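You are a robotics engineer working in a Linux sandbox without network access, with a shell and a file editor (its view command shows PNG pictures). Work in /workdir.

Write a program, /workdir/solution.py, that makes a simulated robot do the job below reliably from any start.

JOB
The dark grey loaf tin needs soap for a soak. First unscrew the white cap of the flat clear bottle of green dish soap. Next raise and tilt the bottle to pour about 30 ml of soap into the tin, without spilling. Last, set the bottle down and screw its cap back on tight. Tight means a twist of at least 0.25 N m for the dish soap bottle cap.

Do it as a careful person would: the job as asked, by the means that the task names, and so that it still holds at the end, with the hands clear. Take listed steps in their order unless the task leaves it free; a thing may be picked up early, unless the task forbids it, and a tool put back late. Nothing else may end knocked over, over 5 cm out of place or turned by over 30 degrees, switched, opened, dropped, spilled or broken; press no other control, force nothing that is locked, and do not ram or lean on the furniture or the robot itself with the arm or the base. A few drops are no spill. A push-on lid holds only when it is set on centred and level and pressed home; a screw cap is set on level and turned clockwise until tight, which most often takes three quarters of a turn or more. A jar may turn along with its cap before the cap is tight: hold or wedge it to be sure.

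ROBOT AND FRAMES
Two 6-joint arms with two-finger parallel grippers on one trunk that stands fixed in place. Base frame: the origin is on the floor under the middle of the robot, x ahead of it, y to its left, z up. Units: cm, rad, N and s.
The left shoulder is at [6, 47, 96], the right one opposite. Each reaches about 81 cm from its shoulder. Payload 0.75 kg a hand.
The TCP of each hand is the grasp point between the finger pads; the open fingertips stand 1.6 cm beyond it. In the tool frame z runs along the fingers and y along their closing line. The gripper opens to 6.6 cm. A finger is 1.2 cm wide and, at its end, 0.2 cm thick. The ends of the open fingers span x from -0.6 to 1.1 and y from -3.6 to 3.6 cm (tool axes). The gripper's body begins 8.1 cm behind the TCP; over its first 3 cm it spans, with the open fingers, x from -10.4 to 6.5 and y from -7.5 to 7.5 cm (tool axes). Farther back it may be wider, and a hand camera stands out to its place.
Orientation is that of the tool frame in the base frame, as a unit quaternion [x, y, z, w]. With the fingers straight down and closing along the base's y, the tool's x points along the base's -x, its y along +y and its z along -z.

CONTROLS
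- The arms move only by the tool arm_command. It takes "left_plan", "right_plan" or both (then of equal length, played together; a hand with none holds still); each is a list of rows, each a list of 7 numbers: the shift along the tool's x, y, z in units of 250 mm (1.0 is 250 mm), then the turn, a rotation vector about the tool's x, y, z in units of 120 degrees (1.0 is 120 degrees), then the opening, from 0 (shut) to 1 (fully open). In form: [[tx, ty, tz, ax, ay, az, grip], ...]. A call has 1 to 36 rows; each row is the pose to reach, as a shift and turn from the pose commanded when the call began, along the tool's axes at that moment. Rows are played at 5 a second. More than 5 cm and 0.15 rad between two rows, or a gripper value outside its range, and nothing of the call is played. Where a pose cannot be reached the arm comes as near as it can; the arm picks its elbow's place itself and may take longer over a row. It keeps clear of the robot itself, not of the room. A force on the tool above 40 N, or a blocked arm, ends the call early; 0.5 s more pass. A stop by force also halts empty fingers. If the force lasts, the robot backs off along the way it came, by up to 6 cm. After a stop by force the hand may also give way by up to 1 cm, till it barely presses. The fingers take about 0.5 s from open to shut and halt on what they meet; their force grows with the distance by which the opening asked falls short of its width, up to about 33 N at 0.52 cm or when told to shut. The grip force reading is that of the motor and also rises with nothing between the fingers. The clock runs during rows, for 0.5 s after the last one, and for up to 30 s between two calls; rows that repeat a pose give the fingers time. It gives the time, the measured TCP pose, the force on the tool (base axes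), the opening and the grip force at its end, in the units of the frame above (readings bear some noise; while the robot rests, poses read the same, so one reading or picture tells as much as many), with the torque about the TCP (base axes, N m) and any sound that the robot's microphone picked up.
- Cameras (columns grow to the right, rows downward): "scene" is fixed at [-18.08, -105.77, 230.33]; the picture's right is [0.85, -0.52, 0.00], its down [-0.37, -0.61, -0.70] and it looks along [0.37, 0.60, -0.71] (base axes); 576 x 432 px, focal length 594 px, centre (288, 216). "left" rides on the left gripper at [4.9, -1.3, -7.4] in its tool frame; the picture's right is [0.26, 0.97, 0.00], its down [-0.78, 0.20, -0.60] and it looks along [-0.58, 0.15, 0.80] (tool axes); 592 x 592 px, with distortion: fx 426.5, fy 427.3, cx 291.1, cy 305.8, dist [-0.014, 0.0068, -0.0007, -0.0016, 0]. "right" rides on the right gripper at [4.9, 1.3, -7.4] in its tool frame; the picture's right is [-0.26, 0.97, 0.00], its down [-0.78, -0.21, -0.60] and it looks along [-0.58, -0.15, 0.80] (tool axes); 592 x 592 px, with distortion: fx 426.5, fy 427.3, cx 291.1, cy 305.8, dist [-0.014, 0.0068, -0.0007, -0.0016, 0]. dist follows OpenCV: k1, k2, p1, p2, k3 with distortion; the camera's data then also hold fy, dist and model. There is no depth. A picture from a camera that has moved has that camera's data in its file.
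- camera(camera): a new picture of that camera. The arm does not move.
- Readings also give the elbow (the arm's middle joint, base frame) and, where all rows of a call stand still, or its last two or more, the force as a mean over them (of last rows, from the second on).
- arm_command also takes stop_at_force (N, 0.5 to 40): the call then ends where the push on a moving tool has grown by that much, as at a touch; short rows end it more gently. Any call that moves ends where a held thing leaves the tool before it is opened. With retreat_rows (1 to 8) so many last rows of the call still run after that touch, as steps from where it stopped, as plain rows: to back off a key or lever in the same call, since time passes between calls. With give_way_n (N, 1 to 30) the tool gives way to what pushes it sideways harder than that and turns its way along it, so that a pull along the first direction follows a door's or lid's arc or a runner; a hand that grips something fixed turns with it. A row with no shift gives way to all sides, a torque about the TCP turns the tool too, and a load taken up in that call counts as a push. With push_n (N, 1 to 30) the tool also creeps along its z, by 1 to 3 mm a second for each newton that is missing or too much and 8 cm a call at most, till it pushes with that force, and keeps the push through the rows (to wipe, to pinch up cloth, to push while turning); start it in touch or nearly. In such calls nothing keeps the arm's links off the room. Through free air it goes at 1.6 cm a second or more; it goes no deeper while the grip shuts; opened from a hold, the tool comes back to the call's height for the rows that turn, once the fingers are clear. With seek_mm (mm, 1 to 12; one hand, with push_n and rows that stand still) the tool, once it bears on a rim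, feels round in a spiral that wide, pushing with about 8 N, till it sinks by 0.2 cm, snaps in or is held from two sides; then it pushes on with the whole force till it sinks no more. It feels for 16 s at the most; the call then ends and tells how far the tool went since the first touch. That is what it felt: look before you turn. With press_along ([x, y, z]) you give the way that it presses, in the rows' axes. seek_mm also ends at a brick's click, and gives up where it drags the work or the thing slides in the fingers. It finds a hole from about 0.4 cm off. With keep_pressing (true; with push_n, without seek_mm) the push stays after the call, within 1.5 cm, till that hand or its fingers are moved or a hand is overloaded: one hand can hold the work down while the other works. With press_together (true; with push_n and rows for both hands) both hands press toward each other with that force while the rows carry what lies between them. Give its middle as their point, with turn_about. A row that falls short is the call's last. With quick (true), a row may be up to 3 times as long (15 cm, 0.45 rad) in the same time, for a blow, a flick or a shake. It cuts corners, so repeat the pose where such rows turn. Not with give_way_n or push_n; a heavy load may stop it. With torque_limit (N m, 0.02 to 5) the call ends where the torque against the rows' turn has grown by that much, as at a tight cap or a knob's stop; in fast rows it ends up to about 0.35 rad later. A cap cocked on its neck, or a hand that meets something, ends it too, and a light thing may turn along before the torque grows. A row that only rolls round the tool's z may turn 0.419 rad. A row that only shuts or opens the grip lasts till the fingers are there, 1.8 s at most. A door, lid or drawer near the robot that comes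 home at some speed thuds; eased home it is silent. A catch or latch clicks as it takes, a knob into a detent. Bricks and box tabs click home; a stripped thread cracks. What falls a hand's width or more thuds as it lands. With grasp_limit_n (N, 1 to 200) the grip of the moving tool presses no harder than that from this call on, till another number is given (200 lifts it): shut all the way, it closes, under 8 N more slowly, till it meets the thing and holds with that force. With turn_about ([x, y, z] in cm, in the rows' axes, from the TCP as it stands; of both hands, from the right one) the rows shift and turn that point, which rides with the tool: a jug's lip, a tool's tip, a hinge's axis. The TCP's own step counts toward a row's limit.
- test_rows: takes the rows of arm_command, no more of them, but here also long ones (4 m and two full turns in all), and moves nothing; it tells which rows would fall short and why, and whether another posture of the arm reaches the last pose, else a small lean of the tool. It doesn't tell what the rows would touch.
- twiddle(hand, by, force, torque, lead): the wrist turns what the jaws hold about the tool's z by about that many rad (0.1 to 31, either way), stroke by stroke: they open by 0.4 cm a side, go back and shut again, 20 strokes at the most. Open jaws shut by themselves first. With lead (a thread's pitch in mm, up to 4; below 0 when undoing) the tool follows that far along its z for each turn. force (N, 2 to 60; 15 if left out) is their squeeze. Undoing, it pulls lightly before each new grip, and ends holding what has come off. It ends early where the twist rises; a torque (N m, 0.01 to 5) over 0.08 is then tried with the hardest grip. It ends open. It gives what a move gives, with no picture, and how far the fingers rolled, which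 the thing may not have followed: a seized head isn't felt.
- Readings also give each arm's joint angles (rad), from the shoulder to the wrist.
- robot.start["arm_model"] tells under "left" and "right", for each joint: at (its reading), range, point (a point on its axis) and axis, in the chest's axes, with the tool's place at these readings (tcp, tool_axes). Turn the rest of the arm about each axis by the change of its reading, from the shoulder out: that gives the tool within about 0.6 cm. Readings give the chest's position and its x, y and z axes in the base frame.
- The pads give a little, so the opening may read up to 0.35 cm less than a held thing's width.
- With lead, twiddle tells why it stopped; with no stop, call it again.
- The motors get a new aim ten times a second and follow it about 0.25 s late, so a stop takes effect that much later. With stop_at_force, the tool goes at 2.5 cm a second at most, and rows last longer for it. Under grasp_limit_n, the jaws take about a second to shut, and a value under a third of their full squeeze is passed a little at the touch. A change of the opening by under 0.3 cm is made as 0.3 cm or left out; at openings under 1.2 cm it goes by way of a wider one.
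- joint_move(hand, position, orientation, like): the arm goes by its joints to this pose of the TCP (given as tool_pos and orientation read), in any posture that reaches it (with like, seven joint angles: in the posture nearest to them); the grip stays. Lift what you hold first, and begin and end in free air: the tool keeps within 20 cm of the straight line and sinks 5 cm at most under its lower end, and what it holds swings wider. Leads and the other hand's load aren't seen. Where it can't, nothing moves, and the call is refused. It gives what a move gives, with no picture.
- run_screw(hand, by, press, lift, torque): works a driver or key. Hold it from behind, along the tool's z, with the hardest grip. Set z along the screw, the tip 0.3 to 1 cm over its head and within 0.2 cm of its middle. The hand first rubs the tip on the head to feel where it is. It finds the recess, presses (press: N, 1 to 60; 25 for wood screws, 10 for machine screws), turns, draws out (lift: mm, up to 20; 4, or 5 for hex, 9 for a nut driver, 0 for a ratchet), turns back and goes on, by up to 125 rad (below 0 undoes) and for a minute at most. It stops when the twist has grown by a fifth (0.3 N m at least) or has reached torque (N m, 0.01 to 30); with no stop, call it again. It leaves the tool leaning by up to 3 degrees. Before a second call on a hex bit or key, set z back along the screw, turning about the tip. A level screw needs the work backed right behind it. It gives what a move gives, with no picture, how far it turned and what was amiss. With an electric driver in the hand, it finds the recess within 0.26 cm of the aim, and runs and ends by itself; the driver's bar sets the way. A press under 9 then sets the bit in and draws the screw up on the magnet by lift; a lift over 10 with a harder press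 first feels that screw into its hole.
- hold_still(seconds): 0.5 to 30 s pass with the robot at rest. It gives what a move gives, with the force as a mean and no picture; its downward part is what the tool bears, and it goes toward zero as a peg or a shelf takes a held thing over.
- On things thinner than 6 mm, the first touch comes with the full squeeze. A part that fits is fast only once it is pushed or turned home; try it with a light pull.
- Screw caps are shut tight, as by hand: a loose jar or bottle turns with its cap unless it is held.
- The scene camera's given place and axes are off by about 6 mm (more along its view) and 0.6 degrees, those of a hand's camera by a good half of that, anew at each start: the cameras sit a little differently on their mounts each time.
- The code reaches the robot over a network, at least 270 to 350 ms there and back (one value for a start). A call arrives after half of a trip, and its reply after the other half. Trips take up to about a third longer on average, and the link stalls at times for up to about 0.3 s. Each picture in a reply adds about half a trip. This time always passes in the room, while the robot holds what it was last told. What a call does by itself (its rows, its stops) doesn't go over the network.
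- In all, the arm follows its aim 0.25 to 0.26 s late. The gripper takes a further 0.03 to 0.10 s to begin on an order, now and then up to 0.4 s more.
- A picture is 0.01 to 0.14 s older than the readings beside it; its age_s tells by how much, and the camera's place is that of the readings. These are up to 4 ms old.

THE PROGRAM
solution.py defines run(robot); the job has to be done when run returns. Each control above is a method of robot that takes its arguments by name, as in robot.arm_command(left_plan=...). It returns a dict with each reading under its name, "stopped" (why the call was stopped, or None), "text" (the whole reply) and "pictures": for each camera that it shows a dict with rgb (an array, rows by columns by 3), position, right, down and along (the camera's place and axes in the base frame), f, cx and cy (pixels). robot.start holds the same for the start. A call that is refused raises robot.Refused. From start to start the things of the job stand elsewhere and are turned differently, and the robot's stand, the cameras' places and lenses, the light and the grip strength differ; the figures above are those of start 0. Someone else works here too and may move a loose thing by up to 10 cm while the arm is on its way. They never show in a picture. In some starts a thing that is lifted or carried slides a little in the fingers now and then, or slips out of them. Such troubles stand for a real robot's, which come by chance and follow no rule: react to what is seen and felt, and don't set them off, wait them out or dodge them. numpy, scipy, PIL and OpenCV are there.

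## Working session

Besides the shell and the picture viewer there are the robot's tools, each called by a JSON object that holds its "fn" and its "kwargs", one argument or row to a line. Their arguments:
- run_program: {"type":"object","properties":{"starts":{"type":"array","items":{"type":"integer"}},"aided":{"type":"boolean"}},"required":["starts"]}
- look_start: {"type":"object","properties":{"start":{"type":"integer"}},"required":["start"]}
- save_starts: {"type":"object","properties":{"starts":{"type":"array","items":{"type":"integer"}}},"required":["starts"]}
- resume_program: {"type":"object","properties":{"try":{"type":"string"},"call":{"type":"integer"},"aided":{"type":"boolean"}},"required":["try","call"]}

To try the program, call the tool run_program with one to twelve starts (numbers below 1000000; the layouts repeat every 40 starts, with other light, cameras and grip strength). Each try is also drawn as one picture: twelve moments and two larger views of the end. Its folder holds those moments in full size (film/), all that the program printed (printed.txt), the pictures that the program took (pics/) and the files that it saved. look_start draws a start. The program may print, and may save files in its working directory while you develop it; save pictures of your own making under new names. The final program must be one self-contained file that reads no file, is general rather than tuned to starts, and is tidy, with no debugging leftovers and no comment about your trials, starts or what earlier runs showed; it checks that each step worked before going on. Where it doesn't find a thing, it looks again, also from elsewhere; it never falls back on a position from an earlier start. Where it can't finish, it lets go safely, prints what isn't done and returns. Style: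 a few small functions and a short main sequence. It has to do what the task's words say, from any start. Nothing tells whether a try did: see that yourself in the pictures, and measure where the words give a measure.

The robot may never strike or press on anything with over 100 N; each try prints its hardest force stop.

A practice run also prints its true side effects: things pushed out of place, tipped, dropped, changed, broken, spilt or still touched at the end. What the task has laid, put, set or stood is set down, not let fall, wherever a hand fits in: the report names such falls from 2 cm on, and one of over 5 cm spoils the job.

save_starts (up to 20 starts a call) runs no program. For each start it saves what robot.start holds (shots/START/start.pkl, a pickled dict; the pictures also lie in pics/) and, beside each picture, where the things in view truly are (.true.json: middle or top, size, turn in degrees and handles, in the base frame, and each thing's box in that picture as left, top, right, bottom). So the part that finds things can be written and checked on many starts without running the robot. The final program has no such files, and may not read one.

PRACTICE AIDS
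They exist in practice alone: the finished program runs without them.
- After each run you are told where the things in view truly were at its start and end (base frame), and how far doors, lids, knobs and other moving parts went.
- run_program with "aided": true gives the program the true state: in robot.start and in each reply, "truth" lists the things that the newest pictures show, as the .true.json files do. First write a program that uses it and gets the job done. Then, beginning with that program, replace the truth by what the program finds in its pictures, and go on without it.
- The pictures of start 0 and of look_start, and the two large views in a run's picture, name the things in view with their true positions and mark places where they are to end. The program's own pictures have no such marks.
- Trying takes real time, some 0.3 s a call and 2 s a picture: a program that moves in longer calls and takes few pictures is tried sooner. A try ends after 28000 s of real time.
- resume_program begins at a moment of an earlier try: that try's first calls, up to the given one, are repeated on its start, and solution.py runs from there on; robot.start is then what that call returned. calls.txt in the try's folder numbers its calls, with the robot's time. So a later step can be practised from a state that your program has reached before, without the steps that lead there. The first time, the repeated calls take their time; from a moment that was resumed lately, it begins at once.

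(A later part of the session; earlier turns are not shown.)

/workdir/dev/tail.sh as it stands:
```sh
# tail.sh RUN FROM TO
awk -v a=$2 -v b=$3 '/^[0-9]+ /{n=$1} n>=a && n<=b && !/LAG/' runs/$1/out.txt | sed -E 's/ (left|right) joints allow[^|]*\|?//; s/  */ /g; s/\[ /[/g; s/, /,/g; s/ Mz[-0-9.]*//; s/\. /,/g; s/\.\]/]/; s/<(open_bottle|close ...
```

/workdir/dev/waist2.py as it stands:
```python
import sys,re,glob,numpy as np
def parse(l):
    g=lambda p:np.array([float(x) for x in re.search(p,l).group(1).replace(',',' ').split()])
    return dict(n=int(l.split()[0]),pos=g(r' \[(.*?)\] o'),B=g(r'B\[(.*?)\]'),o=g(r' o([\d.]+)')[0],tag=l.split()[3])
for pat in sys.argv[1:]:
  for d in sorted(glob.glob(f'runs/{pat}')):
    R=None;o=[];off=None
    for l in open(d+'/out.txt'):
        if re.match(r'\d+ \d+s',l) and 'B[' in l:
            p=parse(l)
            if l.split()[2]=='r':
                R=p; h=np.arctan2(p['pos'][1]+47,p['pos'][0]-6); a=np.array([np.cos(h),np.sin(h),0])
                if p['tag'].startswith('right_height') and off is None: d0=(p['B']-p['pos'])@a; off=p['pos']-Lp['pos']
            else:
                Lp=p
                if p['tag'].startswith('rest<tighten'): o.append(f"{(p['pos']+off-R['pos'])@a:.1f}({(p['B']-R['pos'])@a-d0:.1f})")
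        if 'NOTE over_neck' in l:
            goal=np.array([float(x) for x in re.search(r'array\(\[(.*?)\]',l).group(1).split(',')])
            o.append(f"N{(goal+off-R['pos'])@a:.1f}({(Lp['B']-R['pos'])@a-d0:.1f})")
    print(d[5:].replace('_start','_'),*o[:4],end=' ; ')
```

```bash
cd /workdir && python dev/sum.py 054; python dev/waist2.py "054_*"
```

```text
83 451s T.79 B.46 C.64 O.46 stir1 str2 Mz.54,.52 B[35.9,22.5,100.7] y-116 t0 C[110.8] y-65 t0 | dry8 7,11,14,18,22,25,29 at[-4.8 -1.3] off[-0.3 0.1] shown1.0
89 468s T.70 B.49 C.69 O.49 stir1 str2 Mz.52,.52 B[30.1,20.5,100.7] y69 t0 C[110.8] y111 t0 | dry7 1,6,6,9,13,15,19,22,26,30 at[7.4 -0.5] off[-0.0 0.6] shown0.8
93 490s T.73 B.43 C.80 O.47 stir1 str2 Mz.58,.57 B[30.7,18.3,100.7] y66 t0 C[110.8] y118 t0 | 4 NONE@PIC1; 4 NONE@PIC2; dry7 1,6,9,12,16,20,23,28 at[-1.4 0.3] off[1.1 0.9] shown1.0
96 494s T.73 B.46 C.75 O.50 stir1 str2 Mz.48,.48 B[40.6,19.0,100.7] y61 t0 C[110.8] y110 t0 | dry10 6,11,11,17,19,23,25,30 at[-2.9 -1.5] off[-1.3 -0.9] shown0.7
97 546s T.79 B.51 C.71 O.47 stir1 str3 Mz.16,.59,.59 B[37.2,23.2,100.7] y67 t0 C[110.8] y115 t0 | drag_tin dragged=[-5.28 -5.77 0.]; dry7 3,3,4,10,11,18,23,24,30 at[-3.3 -1.3] off[-1.9 -2.0] shown1.0; drag_tin dragged=[-0.8 -1. 0.]
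101 466s T.68 B.47 C.71 O.52 stir1 str2 Mz.33,.58 B[30.5,20.4,100.7] y70 t0 C[110.8] y125 t0 | dry8 5,10,14,18,22,25,27,30 at[-5.7 0.8] off[1.1 0.2] shown0.8
111 493s T.62 B.46 C.72 O.47 stir2 str3 Mz.2,.51,.55 B[26.3,21.6,100.7] y-107 t0 C[110.8] y-104 t0 | dry8 2,7,10,14,18,18,23,26,29 at[-1.1 2.] off[1.0 -2.0] shown0.9
114 465s T.77 B.52 C.81 O.49 stir1 str2 Mz.33,.55 B[35.1,18.3,100.7] y68 t0 C[110.8] y121 t0 | drag_tin dragged=[-0.14 0.03 0.]; drag_tin dragged=[0.33 -0.28 0.]; dry7 2,8,12,16,20,25,27,29 at[-4.4 -0.4] off[-0.4 -0.4] shown0.9
115 437s T.63 B.49 C.78 O.45 stir1 str2 Mz.55,.56 B[31.7,20.9,100.7] y-110 t0 C[110.8] y-58 t0 | dry6 4,7,10,17,17,26 at[1.5 -0.0] off[-0.4 0.2] shown0.8
116 197s T.82 B.28 stir0 str1 Mz B[47.9,-14.3,92.2] y-14 t90 C[92.1] y-14 t90 | STOP 24 74s r glide<fetch<open_bottle  5 (right hand): the held thing left the tool; the commanded pose is now the; "Beginning again: the right hand lost what it held"; 4 NONE@PIC5; 4 NONE@PIC6; 4 NONE@PIC7; 4 NONE@PIC8; 4 NONE@PIC9; "The job is not finished: the bottle is not to be seen"
118 475s T.71 B.48 C.79 O.47 stir1 str2 Mz.57,.52 B[33.8,18.8,100.7] y66 t0 C[110.8] y128 t0 | dry8 4,9,11,21,21,26,30 at[-3.5 -1.0] off[-0.8 -0.6] shown0.8
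119 466s T.70 B.48 C.70 O.47 stir1 str2 Mz.56,.54 B[34.4,18.2,100.7] y-116 t0 C[110.8] y-62 t0 | dry9 2,8,9,16,16,23,25,28 at[0.3 -0.3] off[-0.2 0.4] shown0.9
054_101 N0.4(0.5) 0.4(0.5) 0.5(0.5) ; 054_111 N0.9(0.9) N-0.2(-0.0) -0.0(-0.0) 0.0(-0.0) ; 054_114 N-0.5(-0.5) -0.3(-0.4) -0.3(-0.5) ; 054_115 N-0.2(-0.2) -0.4(-0.1) -0.1(-0.1) ; 054_116 ; 054_118 N-0.5(-0.5) -0.6(-0.5) -0.4(-0.5) ; 054_119 N-0.7(-0.5) -0.6(-0.5) -0.6(-0.6) ; 054_83 N2.1(2.1) N0.1(-0.0) -0.1(-0.1) 0.1(-0.0) ; 054_89 N0.7(0.5) 0.5(0.6) 0.6(0.5) ; 054_93 N-0.5(-0.4) -0.3(-0.4) -0.2(-0.4) ; 054_96 N-0.6(-0.6) -0.7(-0.7) -0.7(-0.8) ; 054_97 N0.4(0.3) 0.2(0.3) 0.4(0.3) 0.3(0.3) ; 
```

```bash
cd /workdir; sh dev/tail.sh 054_start116 17 30 | cut -c1-190; echo; sh dev/tail.sh 054_start114 1 34 | grep -v "PIC\|rest<" | sed -E 's/ B\[.*//' | cut -c1-130
```

```text
17 60s l go<overview<find_tin<choose_spot<fetch [37.87 24.35 133.93] o6.59 F[-1,-2,-1] B[66.8,-22.3,100.7] y-91 t0 C[66.8,-22.3,110.8] y-91 t0 
18 PIC4 left overview<find_tin<choose_spot<fetch
 FIT TIN 0.82 [57.35 17.72 90.18 -0.14 3.16 -2.64] err[0.35 0.72 0.18] yaw-0
 NOTE choose_spot spot=[31.5 19.5 90,] 
19 64s r go<fetch [65.88 -21.79 111.79] o2.74 F[1,-1,-12] B[66.8,-22.3,101.3] y-91 t1 C[66.9,-22.3,111.4] y-91 t1 
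20 65s r go<fetch [65.65 -21.89 113.13] o2.74 F[3,0,-9] B[66.8,-22.3,102.7] y-91 t1 C[66.7,-22.4,112.8] y-91 t1 
21 67s r glide<fetch [59.21 -16.03 113.55] o2.92 F[17,10,-0] B[60.7,-16.7,100.9] y-85 t2 C[60.4,-16.6,111.0] y-85 t2 
22 70s r glide<fetch [52.92 -9.88 113.49] o2.7 F[16,12,-1] B[54.7,-10.5,100.8] y-77 t3 C[54.1,-10.3,110.9] y-77 t3 
23 72s r glide<fetch [46.15 -3.75 113.55] o2.7 F[13,16,-3] B[47.9,-4.2,100.8] y-69 t4 C[47.3,-4.0,110.9] y-69 t4 
24 74s r glide<fetch [41.36 1.27 113.16] o0.0 F[2,4,3] B[46.7,-0.9,100.7] y-34 t30 C[41.8,0.1,109.5] y-34 t30 stopped in row 5 (right hand): the held thing left the tool;  stopped in row 5 (
SAYS Beginning again: the right hand lost what it held
25 82s l go<park<let_go [29.94 44.34 122.26] o6.59 F[10,-2,10] B[46.7,-0.9,100.7] y-34 t30 C[41.8,0.1,109.5] y-34 t30 
26 85s l go<park<let_go [26.58 46.79 120.5 ] o6.59 F[10,-1,11] B[46.7,-0.9,100.7] y-34 t30 C[41.8,0.1,109.5] y-34 t30 
27 86s r rest<withdraw<let_go [41.37 1.2 113.18] o0.0 F[1,3,-5] B[46.7,-0.9,100.7] y-34 t30 C[41.8,0.1,109.5] y-34 t29 
28 87s r fingers<withdraw<let_go [41.4 0.98 113.84] o6.59 F[3,3,-2] B[48.1,-2.1,100.9] y-34 t22 C[44.4,-2.1,110.3] y-34 t22 
29 90s r go<withdraw<let_go [37.02 -4.77 114,] o6.59 F[10,14,-2] B[47.9,-14.3,92.2] y-14 t90 C[45.4,-24.1,92.1] y-14 t90 heard: thud
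30 91s r rest<withdraw<let_go [37.05 -4.84 114.01] o6.59 F[3,6,-2] B[47.9,-14.3,92.2] y-14 t90 C[45.4,-24.1,92.1] y-14 t90 

1 7s l go<overview<find_tin<pull_tin [38.24 29.04 130.49] o6.59 F[-9,7,-14]
2 10s l go<overview<find_tin<pull_tin [37.67 24.76 134.47] o6.59 F[-10,7,-19]
 FIT TIN 0.77 [54.12 25.32 89.9 15.76 2.88 0.38] err[1.32 0.72 -0.1 ] yaw-0
4 19s l go<drag_tin<pull_tin [39.76 23.02 115.78] o6.59 F[-3,3,-2]
5 21s l go<drag_tin<pull_tin [41.65 22.3 102.43] o6.59 F[14,-11,5]
6 23s l go<drag_tin<pull_tin [42.43 22.09 96.21] o6.59 F[2,-2,7]
7 25s l fingers<drag_tin<pull_tin [42.46 22.12 96.03] o0.88 F[-8,4,1]
8 27s l go<glide<drag_tin<pull_tin [41.95 21.15 96.02] o0.84 F[-9,10,-1]
9 28s l go<glide<drag_tin<pull_tin [41.54 20.57 96.05] o0.88 F[-10,12,0]
11 31s l fingers<withdraw<drag_tin<pull_tin [41.48 20.39 96.06] o6.59 F[0,0,-3]
12 33s l go<withdraw<drag_tin<pull_tin [40.16 20.28 102.72] o6.59 F[-0,2,-10]
13 35s l go<drag_tin<pull_tin [38.56 20.65 115.21] o6.59 F[-14,12,-15]
14 42s l go<overview<find_tin<drag_tin<pull_tin [37.17 24.96 134.56] o6.59 F[6,-4,7]
 FIT TIN 0.81 [53.98 25.35 90.01 19.41 1.99 0.48] err[1.38 1.55 0.01] yaw0
 NOTE drag_tin dragged=[-0.14 0.03 0,] 
16 50s l go<drag_tin<pull_tin [39.83 22.35 116.17] o6.59 F[-10,8,-9]
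17 53s l go<drag_tin<pull_tin [42.01 21.79 102.27] o6.59 F[13,-9,5]
18 55s l go<drag_tin<pull_tin [42.67 21.4 96.37] o6.59 F[2,-2,7]
19 57s l fingers<drag_tin<pull_tin [42.74 21.33 96.27] o0.92 F[4,-5,7]
20 58s l go<glide<drag_tin<pull_tin [42.08 20.56 96.28] o0.9 F[-9,11,0]
21 60s l go<glide<drag_tin<pull_tin [41.84 20.16 96.27] o0.92 F[-9,12,0]
23 62s l fingers<withdraw<drag_tin<pull_tin [41.75 20.08 96.24] o6.57 F[6,-4,4]
24 65s l go<withdraw<drag_tin<pull_tin [40.35 20.08 102.59] o6.57 F[1,0,-9]
25 67s l go<drag_tin<pull_tin [38.86 20.74 115.13] o6.57 F[-13,11,-15]
26 74s l go<overview<find_tin<drag_tin<pull_tin [37.29 24.83 134.78] o6.57 F[0,0,-9]
 FIT TIN 0.82 [54.46 25.04 90.17 22.38 2.17 0.77] err[1.56 1.34 0.17] yaw-1
 NOTE drag_tin dragged=[0.33 -0.28 0,] 
28 84s r go<overview<find_bottle [38.15 -23.54 135.91] o6.59 F[-8,-8,-18]
29 85s r go<overview<find_bottle [38.17 -23.48 136.05] o6.59 F[-4,-4,-6]
 FIT BOTTLE 0.66 [54.27 -3.23 90.04 41.78 3.31 -0.97] err[-0.63 -2.43 0.04] yaw-4
31 95s r go<close_in<from_front<find_bottle [45.82 -11.78 117.57] o6.59 F[3,0,7]
 FIT BOTTLE 0.74 [53.78 -1.4 89.97 52.27 3.89 -0.55] err[-1.12 -0.6 -0.03] yaw6
33 102s r go<close_in<from_front<find_bottle [50.08 -5.43 113.76] o6.59 F[-11,-12,-1]
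 FIT BOTTLE 0.69 [54.16 -0.77 90.35 44.9 2.03 0.23] err[-0.74 0.03 0.35] yaw-1
```

```bash
cd /workdir && grep -E "NOTE choose|lower<fetch|square_up|grip_waist|rest<tighten|withdraw<let_go<close" runs/054_start111/out.txt | grep -v "PIC\|LAG\|grip_cap<\|close_in" | sed -E 's/ q\[[^]]*\]//; s/F\[[^]]*\] Mz[^ ]*//; s/ C\[.*//; s/<(open_bottle|close_bottle)//; s/  */ /g' | cut -c1-130; grep -A1 "PIC.*square_up" runs/054_start111/out.txt | grep FIT; sed -n 1,60p dev/mock.py | cut -c1-200 | head -5
```

```text
 NOTE choose_spot spot=[27.75 21. 90. ] 
33 89s r lower<fetch [ 27.92 21.01 110.61] o2.9 B[26.1, 22.6, 100.7] y-124 t1
34 90s r lower<fetch [ 27.9 20.99 110.6 ] o2.9 B[26.1, 22.6, 100.7] y-124 t1
47 132s l go<from_above<square_up [ 24.93 22.13 114.92] o6.6 B[26.0, 22.7, 100.7] y-124 t0
55 146s l roll<square_up [ 25.11 22.3 112.08] o2.9 B[26.0, 22.9, 100.7] y-109 t1
56 147s l rest<withdraw<square_up [ 25.11 22.3 112.07] o2.9 B[26.0, 22.9, 100.7] y-109 t1
57 148s l fingers<withdraw<square_up [ 25.11 22.3 112.07] o6.6 B[26.1, 22.9, 100.7] y-109 t0
58 150s l go<withdraw<square_up [ 25.24 22.54 115.01] o6.6 B[26.1, 22.9, 100.7] y-109 t0
63 174s l go<from_above<square_up [ 25.37 22.39 114.84] o6.6 B[26.1, 22.9, 100.7] y-109 t0
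65 183s l go<park<square_up [ 28.84 42.42 119.18] o6.6 B[26.1, 22.9, 100.7] y-109 t0
66 186s l go<park<square_up [ 26.92 47.07 120.12] o6.6 B[26.1, 22.9, 100.7] y-109 t0
76 223s r fingers<grip_waist<hold_bottle [ 28.12 21.29 102.52] o3.79 B[26.1, 22.9, 100.7] y-109 t0
77 224s r rest<grip_waist<hold_bottle [ 28.11 21.31 102.54] o3.79 B[26.0, 22.9, 100.7] y-109 t0
180 404s r fingers<grip_waist<regrip<set_down [ 28.12 21.49 102.59] o3.77 B[26.3, 23.8, 100.7] y-106 t0
181 405s r rest<grip_waist<regrip<set_down [ 28.22 21.48 102.61] o3.77 B[26.4, 23.8, 100.7] y-106 t0
189 422s r fingers<grip_waist<regrip<seat_cap [ 28.58 22.4 102.74] o3.77 B[26.5, 23.9, 100.7] y-106 t1
190 423s r rest<grip_waist<regrip<seat_cap [ 28.7 22.38 102.7 ] o3.77 B[26.7, 23.9, 100.7] y-106 t0
204 460s l rest<tighten [ 26.09 23.49 112.16] o2.88 B[27.1, 23.8, 100.7] y-107 t1
209 469s l rest<tighten [ 26.19 23.55 112.21] o2.88 B[27.0, 23.8, 100.8] y-107 t1
214 475s l rest<tighten [ 26.32 23.61 112.27] o2.88 B[27.0, 23.8, 100.8] y-107 t1
215 476s l rest<withdraw<let_go [ 26.28 23.57 112.26] o2.88 B[27.0, 23.8, 100.8] y-107 t1
216 478s l fingers<withdraw<let_go [ 26.04 23.36 112.29] o6.55 B[27.4, 23.3, 101.2] y-107 t10
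217 479s l go<withdraw<let_go [ 26.07 23.76 116.15] o6.6 B[27.0, 23.4, 101.2] y-107 t10
219 484s r rest<withdraw<let_go [ 29.16 22.36 102.86] o3.77 B[27.0, 23.4, 101.1] y-107 t10
220 485s r fingers<withdraw<let_go [ 29.19 22.34 102.96] o6.55 B[26.3, 21.0, 100.8] y-107 t3
221 487s r go<withdraw<let_go [ 27.14 15.7 104.49] o6.55 B[26.3, 21.7, 100.7] y-107 t0
222 488s r rest<withdraw<let_go [ 27.38 15.58 104.5 ] o6.55 B[26.3, 21.6, 100.7] y-107 t0
223 490s r fingers<withdraw<let_go [ 27.41 15.57 104.55] o6.55 B[26.3, 21.6, 100.7] y-107 t0
224 492s r go<withdraw<let_go [ 24.98 7.84 104.61] o6.55 B[26.3, 21.6, 100.7] y-107 t0
   FIT BOTTLE 0.61 [ 24.76  22.59  90.71 236.01  -4.14   0.7 ] err[-1.24 -0.11  0.71] yaw0
   FIT BOTTLE 0.60 [ 24.93  22.36  90.7  236.83  -3.5    1.36] err[-1.07 -0.34  0.7 ] yaw1
   FIT BOTTLE 0.54 [ 25.41  22.15  90.62 237.36  -3.25   2.4 ] err[-0.59 -0.55  0.62] yaw1
   FIT BOTTLE 0.65 [ 24.75  22.82  90.7  253.94  -4.     0.96] err[-1.35 -0.08  0.7 ] yaw3
   FIT BOTTLE 0.59 [ 25.02  22.57  90.64 252.44  -3.72   1.38] err[-1.08 -0.33  0.64] yaw1
   FIT BOTTLE 0.55 [ 25.56  22.35  90.6  252.09  -3.34   2.5 ] err[-0.54 -0.55  0.6 ] yaw1
import json,types,sys,pickle
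for f in ('a_head','b_arm','c_see','d_job'): exec(open(f'/workdir/src/{f}.py').read())
np.set_printoptions(precision=1,suppress=True,linewidth=170)
W={}
LO=np.array([-3.05,-1.5,-9,-.1,-3.05,-1.83,-3.05]); HI=np.array([3.05,1.22,9,2.9,3.05,2.2,3.05])
```

View /workdir/runs/054_start116/film.png

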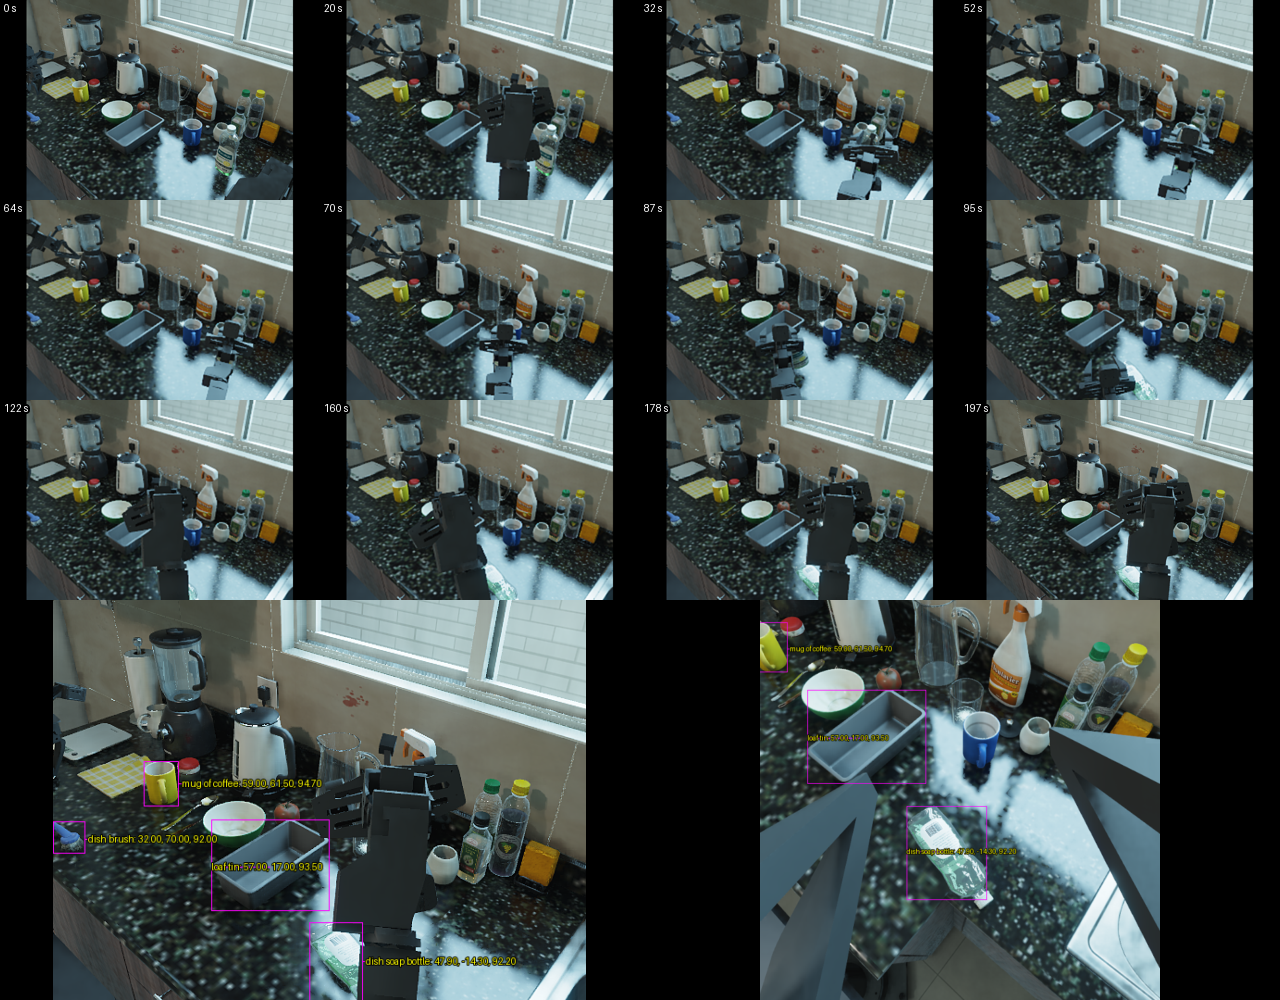

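```bash
cd /workdir && ls && wc -l src/* && cat src/a_head.py src/b_arm.py
```

```text
__pycache__
build.sh
dev
pics
runs
shots
solution.py
src
src_v1
src_v2
src_v3
src_v4
src_v6
src_v7
start0
tab.py
   48 src/a_head.py
  191 src/b_arm.py
  185 src/c_see.py
  521 src/d_job.py
  945 total
"""Pour about 30 ml of dish soap into the loaf tin and close the bottle again.

The right hand carries, holds and tilts the bottle; the left hand works the cap and watches.
Lengths are in cm; angles are in degrees, except for joints and turns of the cap (rad).
"""
from contextlib import suppress

import cv2
import numpy as np
from scipy import ndimage, optimize
from scipy.spatial.transform import Rotation

UP = np.array([0.0, 0.0, 1.0])
COUNTER = 90.0                       # height of the worktop
CAP_HEIGHT, CAP_TOP = 1.8, 21.7
MOUTH_HEIGHT, WAIST_HEIGHT = 21.3, 13.0
SOAP = 30.0                          # ml
READY = 70                           # tilt of the bottle at which no soap runs yet
POUR_REACH = 78.5                    # of the bottle's mouth from the right shoulder, with some to spare


class Failed(Exception):
    """A step didn't work."""


class Slipped(Failed):
    """A hand has lost what it held."""


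def turn(axis, degrees):
    return Rotation.from_rotvec(np.asarray(axis, float) * np.radians(degrees)).as_matrix()


def ahead(heading):
    return turn(UP, heading)[:, 0]


def attitude(heading, pitch, roll=0.0):
    """Tool axes with the fingers along heading, pitch below level; at roll 0 the camera is underneath."""
    return turn(UP, heading) @ turn([0, 1, 0], 90 + pitch) @ turn(UP, roll)


def unit(v):
    return v / (np.linalg.norm(v, axis=-1, keepdims=True) + 1e-12)


def wrap(angle, period):
    return (angle + period / 2) % period - period / 2


# ---------------------------------------------------------------- arms

class Arm:
    """One arm: its kinematics, its last readings, and moves that make up for joint friction."""
    UPPER, FORE, HAND, CRANK = 30.59, 29.99, 19.97, 0.196
    LONGEST = 0.9935                                     # stretch at which the elbow is still safely bent
    SINK = np.array([0, 0.013, 0, 0, 0, 0, 0])           # lets the stretched arm down by about a centimetre
    LAG = np.radians([[0, -0.1, 0, -0.35, 0, 0, 0],      # joint angles less those asked for, when they rise
                      [0.3, 1.9, 0, 0.45, 0, 0.5, 0]])   # and when they fall

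    def __init__(self, robot, name):
        self.robot, self.name = robot, name
        self.side = 1 if name == "right" else -1
        self.shoulder = np.array([6.0, -47.0 * self.side, 96.0])
        self.lag = self.LAG.copy()
        self.limits = np.transpose(robot.start["arm_model"][name]["range"]) * 0.99
        self.limits[0, 3] = self.CRANK + 0.18
        self.way = np.zeros(7, int)          # row of self.lag that holds for each joint
        self.grip = 1.0
        self.read(robot.start)
        self.aim = (self.pos, self.axes)

    def read(self, reply):
        self.pos = np.array(reply[self.name + "_tool_pos"])
        self.axes = Rotation.from_quat(reply[self.name + "_orientation"]).as_matrix()
        self.joints = np.array(reply[self.name + "_joint angles"])
        self.opening, self.twist = reply[self.name + "_opening"], abs(reply[self.name + "_moment"][2])
        return reply

    def facing(self, point):
        return np.degrees(np.arctan2(point[1] - self.shoulder[1], point[0] - self.shoulder[0]))

    def distance(self, points):
        return np.linalg.norm((points - self.shoulder)[..., :2], axis=-1)

    def stretch(self, pos, axes):
        """Distance of the wrist from the shoulder as a share of the most there is."""
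        return np.linalg.norm(pos - self.HAND * axes[:, 2] - self.shoulder) / (self.UPPER + self.FORE)

    def pose_of(self, q):
        pan, upper, fore = self.side * q[0], q[1] + self.CRANK, q[1] + q[3]
        axes = (Rotation.from_euler("ZY", [pan, fore])
                * Rotation.from_euler("ZYZ", [self.side * q[4], q[5], self.side * q[6]])).as_matrix()
        out = self.UPPER * np.sin(upper) + self.FORE * np.sin(fore)
        high = self.UPPER * np.cos(upper) + self.FORE * np.cos(fore)
        return self.shoulder + [out * np.cos(pan), out * np.sin(pan), high] + self.HAND * axes[:, 2], axes

    def joints_for(self, pos, axes):
        wrist = (pos - self.HAND * axes[:, 2] - self.shoulder) / max(self.stretch(pos, axes) / self.LONGEST, 1)
        a, b, d = self.UPPER, self.FORE, np.linalg.norm(wrist)
        pan, lean = np.arctan2(wrist[1], wrist[0]), np.arccos(wrist[2] / d)
        upper = lean - np.arccos((a * a + d * d - b * b) / (2 * a * d)) - self.CRANK
        fore = lean + np.arccos((b * b + d * d - a * a) / (2 * b * d))
        m = Rotation.from_euler("ZY", [pan, fore]).as_matrix().T @ axes
        twist, bend = np.arctan2(m[1, 2], m[0, 2]), np.arccos(np.clip(m[2, 2], -1, 1))
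        roll = np.arctan2(m[1, 0] - m[0, 1], m[0, 0] + m[1, 1]) - twist
        options = [np.array([self.side * pan, upper, 0, fore - upper, self.side * wrap(twist + flip, 2 * np.pi),
                             sign * bend, self.side * wrap(roll - flip, 2 * np.pi)])
                   for flip, sign in ((0, 1), (np.pi, -1))]
        return min(options, key=lambda q: abs(q[4] - self.joints[4]) + 1.5 * (q[5] * self.joints[5] < 0)
                   + 8 * max(abs(q[4]) - 2.6, 0))

    def send(self, poses, **options):
        """Play poses as they are; returns why the arm stopped early, or None."""
        while poses:
            (pos, axes), rows = self.aim, []
            for p, r in poses[:36]:
                spin = Rotation.from_matrix(axes.T @ r).as_rotvec(degrees=True)
                if np.linalg.norm(spin) > 170:
                    break
                rows.append([*(axes.T @ (p - pos) / 25), *spin / 120, self.grip])
            reply = self.read(self.robot.arm_command(**{self.name + "_plan": np.array(rows).tolist()}, **options))
            if reply["stopped"]:
                self.aim, self.lag = (self.pos, self.axes), self.LAG.copy()
                return reply["stopped"]
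            if "out of reach" in reply["text"]:
                self.anchor()
                return "out of reach"
            self.aim, poses = poses[len(rows) - 1], poses[len(rows):]
        return None

    def anchor(self):
        """Command the pose that is read, after the robot has shifted the one that the rows count from."""
        self.aim, self.lag = (self.pos, self.axes), self.LAG.copy()
        with suppress(self.robot.Refused):
            self.read(self.robot.joint_move(hand=self.name, position=self.pos.tolist(),
                                            orientation=Rotation.from_matrix(self.axes).as_quat().tolist(),
                                            like=self.joints_for(*self.aim).tolist()))

    def drive(self, goal, step=4.0):
        """Go by the joints, asking for as much more as friction will hold each of them back."""
        for _ in range(4):
            self.way = np.where(np.abs(goal - self.joints) > 0.0015, goal < self.joints, self.way)
            first, end = np.clip([self.joints, goal] - self.lag[self.way, range(7)], *self.limits)
            length = np.linalg.norm(self.pose_of(end)[0] - self.pose_of(first)[0])
            count = int(1.6 * max(length / step, np.abs(end - first).max() / 0.13)) + 2
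            poses = [self.aim]
            for share in 0.5 - 0.5 * np.cos(np.linspace(0, np.pi, count + 1)[1:]):
                poses += between(poses[-1], self.pose_of(first + share * (end - first)))
            stopped = self.send(poses[1:])
            if not stopped:
                return end
            if "left the tool" in stopped:
                raise Slipped(f"the {self.name} hand lost what it held")
            if "force" in stopped and self.stretch(self.pos, self.axes) < 0.91:
                break                                # only a stretched arm reads its friction as such a force
            step /= 2
        raise Failed(f"the {self.name} arm was stopped: {stopped}")

    def go(self, pos, axes=None, within=0.6, step=4.0):
        """Move through free air, and again while the readings are too far off; lean outward if the reach needs it."""
        axes = self.axes if axes is None else axes
        outward = unit(np.cross(axes[:, 2], pos - self.shoulder))
        goals = [np.clip(self.joints_for(pos, turn(outward, lean) @ axes), *self.limits) for lean in range(9)]
        goal = min(goals, key=lambda q: round(np.linalg.norm(self.pose_of(q)[0] - pos), 1))
        if np.linalg.norm(self.pose_of(goal)[0] - pos) > within:
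            raise Failed(f"the {self.name} arm can't reach {np.round(pos)}")
        for _ in range(4):
            for_real = np.abs(goal - self.joints) > 0.0015
            asked = self.drive(goal, step)
            for j in (0, 1, 3, 5):
                if for_real[j]:
                    self.lag[self.way[j], j] = np.clip(self.joints[j] - asked[j], -0.1, 0.1)
            if abs(self.joints[5]) > 1:              # a bent wrist twists the forearm, whichever way it came
                self.lag[:, 4] = np.clip(self.joints[4] - asked[4], -0.02, 0.02)
            if np.linalg.norm(self.pos - self.pose_of(goal)[0]) < within:
                break

    def rest(self, press=0.0):
        """Take the strain off the joints, which would creep under it; bear down from the shoulder instead."""
        lag = self.LAG + np.clip(self.lag - self.LAG, -0.01, 0.01)
        easy = self.joints - lag.mean(axis=0) + press * self.SINK
        self.send(between(self.aim, self.pose_of(np.clip(easy, *self.limits))))

    def bear_down(self, poses):
        """Play poses while the tool creeps along its fingers to keep a light push."""
        height = self.pos[2]
        if not self.send(poses, push_n=2):
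            self.aim = (self.aim[0] + (self.pos[2] - height) * UP, self.aim[1])

    def glide(self, pos, axes):
        """Carry something along the straight line."""
        for pose in between((self.pos, self.axes), (pos, axes))[1:-1:2]:
            self.drive(self.joints_for(*pose), step=2.5)
        self.go(pos, axes, step=2.5)

    def roll(self, angle, rise=0.0, rate=0.35, **options):
        """Turn the wrist about the fingers (rad, clockwise seen from the wrist)."""
        pos, axes = self.aim
        return self.send([(pos + rise * s * UP, axes @ turn(UP, np.degrees(angle * s)))
                          for s in np.linspace(0, 1, int(abs(angle) / rate) + 2)[1:]], **options)

    def fingers(self, grip):
        self.grip = grip
        self.send([self.aim] * 2)
        return self.opening

    def lower(self, pos, axes):
        """Sink to pos, and on until what the hand holds bears on something."""
        asked = self.drive(self.joints_for(pos, axes), step=0.6)
        for count in range(8):
            height = self.pos[2]
            stopped = self.send([self.pose_of(asked + (count + share / 3) * self.SINK) for share in (1, 2, 3)])
            if stopped or height - self.pos[2] < 0.3:
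                return
        raise Failed(f"what the {self.name} hand holds found no footing")

    def withdraw(self, distance):
        """Open the fingers and draw them straight back."""
        self.rest()
        self.fingers(1)
        self.go(self.pos - distance * self.axes[:, 2], within=2.5, step=2)

    def stir(self, middle, radius):
        """Bear down and spiral the fingertips out from middle and back, from the wrist, which has the least friction."""
        (pos, axes), drift = self.aim, (self.pos - middle) * [1, 1, 0]
        shifts = [radius * np.sin(np.pi * s) ** 0.7 * ahead(1080 * s) - drift for s in np.arange(1, 30) / 30] + [-drift]
        leans = Rotation.from_rotvec(np.cross(shifts, UP) / self.HAND).as_matrix() @ axes
        self.bear_down([(pos + self.HAND * (lean - axes)[:, 2], lean) for lean in leans])

    def look(self):
        return View(self.robot.camera(camera=self.name)["pictures"][self.name], self)


def between(start, end):
    """Poses on the straight way to end, each within a row's reach of the one before."""
    shift, spin = end[0] - start[0], Rotation.from_matrix(end[1] @ start[1].T)
    count = int(max(np.linalg.norm(shift) / 4.8, spin.magnitude() / 0.145)) + 1
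    return [(start[0] + shift * s, (spin ** s).as_matrix() @ start[1]) for s in np.arange(1, count + 1) / count]
```

```bash
cd /workdir && cat src/c_see.py
```

```text
# ---------------------------------------------------------------- shapes

def rings(sections, power=2.0, count=48):
    """Level superellipses, one for each (height, half length, half width)."""
    height, a, b = np.array(sections, float).T[:, :, None]
    t = np.linspace(0, 2 * np.pi, count, endpoint=False)
    radius = (np.abs(np.cos(t)) ** power + np.abs(np.sin(t)) ** power) ** (-1 / power)
    return np.stack(np.broadcast_arrays(a * radius * np.cos(t), b * radius * np.sin(t), height), axis=-1)


def along_loop(points):
    return np.roll(points, -1, axis=-2) - np.roll(points, 1, axis=-2)


def skin(sections, power=2.0, spacing=0.25):
    """Points and normals of a smooth surface through the sections."""
    sections = np.array(sections, float)
    run = np.r_[0, np.cumsum(np.linalg.norm(np.diff(sections[:, :2], axis=0), axis=1))]
    points = rings(np.transpose([np.interp(np.arange(0, run[-1], spacing), run, c) for c in sections.T]), power)
    return points, unit(np.cross(along_loop(points), np.gradient(points, axis=0)))


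def oblong(height, a, b, corner):
    """A level rectangle with round corners, as evenly spaced points."""
    t = np.linspace(0, 2 * np.pi, 41) + 1e-3
    way = np.c_[np.cos(t), np.sin(t)]
    line = np.sign(way) * [a - corner, b - corner] + corner * way
    run = np.r_[0, np.cumsum(np.linalg.norm(np.diff(line, axis=0), axis=1))]
    return np.c_[np.transpose([np.interp(np.arange(0, run[-1], 0.8), run, c) for c in line.T]),
                 np.full(len(np.arange(0, run[-1], 0.8)), height)]


def label(low, high, half, side):
    """The border of a label on one of the bottle's flat sides."""
    x, z, _ = rings([(0, half, (high - low) / 2)], 4)[0].T
    z = z + (low + high) / 2
    a, b = (np.interp(z, *np.transpose(BODY)[[0, k]]) for k in (1, 2))
    return np.c_[x, side * b * (1 - np.abs(x / a) ** 2.6) ** (1 / 2.6), z]


class Shape:
    """Smooth surfaces and closed lines, about a point on the worktop."""

    def __init__(self, skins=(), loops=(), hidden=None):
        self.skins, self.loops, self.hidden = skins, loops, hidden

    def outline(self, eye):
        """Points of the edges that show from eye, and the way that they run."""
        parts = [(loop, along_loop(loop)) for loop in self.loops]
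        for points, normals in self.skins:
            front = np.sum(normals * (points - eye), axis=-1) < 0
            rim = front & ~ndimage.minimum_filter(front, footprint=[[0, 1, 0], [1, 1, 1], [0, 1, 0]], mode="nearest")
            parts.append((points[rim], np.cross(normals[rim], points[rim] - eye)))
        points, ways = (np.concatenate(column) for column in zip(*parts))
        shown = ~self.hidden(points, eye) if self.hidden else np.ones(len(points), bool)
        return points[shown], ways[shown]


def crossing(points, eye, height):
    """Where the sight lines to the points pass through a height."""
    return (eye + (points - eye) * ((eye[2] - height) / (eye[2] - points[..., 2:])))[..., :2]


def behind_rim(points, eye):
    return (points[..., 2] < 6) & np.any(np.abs(crossing(points, eye, 6.7)) > [11.6, 5.6], axis=-1)


def behind_cap(points, eye):
    return (points[:, 2] < 19.5) & (np.min([np.linalg.norm(crossing(points, eye, h), axis=1) for h in (20, 21.6)], 0) < 1.5)


BODY = [(0, 3.0, 1.5), (0.05, 3.4, 1.85), (0.4, 3.7, 2.1), (3, 3.92, 2.25), (4.5, 3.95, 2.25), (8, 3.75, 2.2),
        (10, 3.5, 2.1), (12.5, 3.33, 2.0), (14, 3.55, 2.1), (15.5, 3.8, 2.2), (16.5, 3.6, 2.15), (17.5, 3.1, 2.1),
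        (18.3, 2.4, 1.9), (18.9, 1.3, 1.3)]
CAP_SKIN = skin([(h, r, r) for h, r in ((19.9, 1.3), (19.9, 1.58), (20.3, 1.58), (20.4, 1.48), (21.55, 1.46),
                                        (21.7, 1.3), (21.7, 1.0))], spacing=0.1)
CAP_RIM = rings([(21.62, 1.42, 1.42)])[0]
CAP = Shape([CAP_SKIN], [CAP_RIM])
BOTTLE = Shape([CAP_SKIN, skin(BODY, 2.6, 0.4)], [CAP_RIM, label(1.7, 13, 3.0, -1), label(2.7, 10.6, 2.6, 1)], behind_cap)
OPEN = Shape([skin(BODY, 2.6, 0.4)], list(rings([(21.3, 1.27, 1.27), (21.3, 1.05, 1.05)])))
TIN = Shape([], [oblong(6.65, 12.5, 6.5, 1.6), oblong(6.65, 11.7, 5.7, 0.9), oblong(0.3, 10.5, 4.5, 0.5)], behind_rim)
FLOOR = np.mgrid[-10.4:10.5:0.2, -4.4:4.5:0.2, 0.4:1].T[0]
INSIDE = np.mgrid[-8.5:8.6:0.5, -2.5:2.6:0.5, 0:1].reshape(3, -1).T       # where the soap may land
PINCHES = np.array([[x, y, 0] for x in (-7, -3.5, 0, 3.5, 7) for y in (-6.1, 6.1)]
                   + [[-12.1, 0, 90], [12.1, 0, 90]])                     # places on the rim, and the way that it runs


# ---------------------------------------------------------------- pictures

LEFT_CAMERA = np.array([4.9, -1.3, -7.4])
PAST_FINGERS = turn([0, 1, 0], 11) @ turn(UP, 15)        # tool axes for which z shows in the picture's free strip


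class View:
    """A picture of a hand's camera, with its edges and the part that the fingers leave free."""
    FINGER = np.array([[-0.8, -0.1, 1.8], [1.3, -0.1, 1.8], [-2.2, 0, -5], [-2.2, 3.2, -5], [2.9, 3.2, -5]])

    def __init__(self, picture, arm):
        self.lens = np.array([[picture["f"], 0, picture["cx"]], [0, picture.get("fy", picture["f"]), picture["cy"]],
                              [0, 0, 1]])
        self.rgb = cv2.undistort(np.asarray(picture["rgb"], np.uint8), self.lens,
                                 np.array(picture.get("dist", [0] * 5), float)).astype(np.float32)
        self.eye, self.pivot = np.array(picture["position"]), arm.pos
        self.axes = np.array([picture["right"], picture["down"], picture["along"]])
        self.free = np.zeros(self.rgb.shape[:2], np.uint8)
        self.free[4:-4, 4:-4] = 1
        for side in (1, -1):
            self.hide((self.FINGER + [0, arm.opening / 2, 0]) * [1, side, 1] @ arm.axes.T + arm.pos)
        smooth = np.sqrt(cv2.GaussianBlur(self.rgb, (0, 0), 0.8) + 8)
        gradient = cv2.Sobel(smooth, -1, 1, 0) + 1j * cv2.Sobel(smooth, -1, 0, 1)
        power = np.sum(np.abs(gradient) ** 2, axis=2)
        self.edges = np.sum(gradient ** 2, axis=2) / (power + 3)

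    def pixels(self, points):
        """Places in the picture as column + i row."""
        q = (points - self.eye) @ (self.lens @ self.axes).T
        return (q[..., 0] + 1j * q[..., 1]) / np.maximum(q[..., 2], 0.5)

    def hide(self, points):
        at = self.pixels(points)
        cv2.fillConvexPoly(self.free, cv2.convexHull(np.c_[at.real, at.imag].astype(np.int32)), 0)

    def sample(self, image, at):
        rows, columns = image.shape[:2]
        return image[np.clip(at.imag + 0.5, 0, rows - 1).astype(int), np.clip(at.real + 0.5, 0, columns - 1).astype(int)]

    def place(self, points, poses):
        """Where the camera takes the points to be; a pose is x, y, z, yaw and the camera's own lean."""
        lean = Rotation.from_rotvec(poses[:, 4:] @ np.eye(2, 3), degrees=True).as_matrix()
        spin = Rotation.from_rotvec(poses[:, 3:4] * UP, degrees=True).as_matrix()
        shift = np.einsum("mij,mj->mi", lean, poses[:, :3] - self.pivot) + self.pivot
        return points @ np.swapaxes(lean @ spin, 1, 2) + shift[:, None]

    def trace(self, shape, pose, poses):
        points, ways = shape.outline(turn(UP, -pose[3]) @ (self.eye - pose[:3]))
        at = self.pixels(self.place(points, poses))
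        way = self.pixels(self.place(points + 0.1 * unit(ways), poses)) - at
        return at, way / (np.abs(way) + 1e-9)

    def match(self, shape, pose, poses, blur):
        """For each pose, how well the picture's edges follow the outline, and what share of it is in view."""
        field, scores = ndimage.gaussian_filter(self.edges * self.free, blur) * self.free, []
        for part in np.array_split(poses, len(poses) // 500 + 1):
            at, way = self.trace(shape, pose, part)
            scores.append([-(self.sample(field, at) * np.conj(way) ** 2).real.mean(axis=1),
                           self.sample(self.free, at).mean(axis=1)])
        return np.hstack(scores)

    def caps(self, middle, reach):
        """The places within reach of middle over which something looks like a white cap, best first."""
        middle = np.r_[middle[:2], COUNTER, 0, 0, 0]
        grid = middle + np.mgrid[-reach:reach:0.25, -reach:reach:0.25].T @ np.eye(2, 6)
        poses, pale = grid.reshape(-1, 6), self.rgb.min(axis=2)
        top = self.pixels(self.place(rings([(CAP_TOP, 0.8, 0.8)], count=8)[0], poses))
        white = np.minimum(self.sample(pale, top).min(axis=1) / np.percentile(pale, 99), 1)
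        score = (self.match(CAP, middle, poses, 2)[0] * white ** 2).reshape(grid.shape[:2])
        peaks = score == ndimage.maximum_filter(score, 15)
        return grid[peaks][np.argsort(-score[peaks]), :3]

    def find(self, shape, guess, span, coarse=0.5, count=4000, pin=None):
        """The pose within span of guess (x, y, z, yaw) at which the shape's edges fit best, and how well.

        With pin, the search begins with poses that show the shape's axis at that height where guess does.
        """
        rng = np.random.default_rng(0)
        guess, span = np.r_[guess, 0, 0], np.r_[span, 8, 8]
        poses, best = guess + span * rng.uniform(-1, 1, (count, 6)) * [1, 1, 0.5, 1, 0.7, 0.7], guess
        if pin:
            seems = self.place(np.array([pin * UP]), poses)[:, 0]
            poses[:, :2] += crossing(guess[:3] + pin * UP, self.eye, seems[:, 2:]) - seems[:, :2]
        widest = coarse * self.lens[0, 0] / np.linalg.norm(guess[:3] + 15 * UP - self.eye)
        for blur in np.geomspace(max(widest, 1.5), 0.6, 12):
            fits, seen = self.match(shape, best, poses, blur)
            off = ((poses - guess) / (span + 1e-6)) ** 2
            cost = 0.03 * off[:, [2, 4, 5]].sum(axis=1) + (off.max(axis=1) > 1) - fits / (seen + 0.3)
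            order = np.argsort(cost)[:40]
            best, fit = poses[order[0]], fits[order[0]] / max(seen[order[0]], 0.4)
            at, way = self.trace(shape, best, best + 0.02 * np.r_[np.zeros((1, 6)), np.diag(span)])
            slope = (((at[1:] - at[0]) * np.conj(way[0])).imag / (0.02 * blur))[:, self.sample(self.free, at[0]) > 0]
            spread = np.linalg.inv(slope @ slope.T / max(slope.shape[1], 1) + 12 * np.eye(6))
            steps = rng.multivariate_normal(np.zeros(6), 0.3 * spread, (24, 40)) * span
            poses = np.r_[poses[order], (poses[order] + steps).reshape(-1, 6)]
        return best, fit
```

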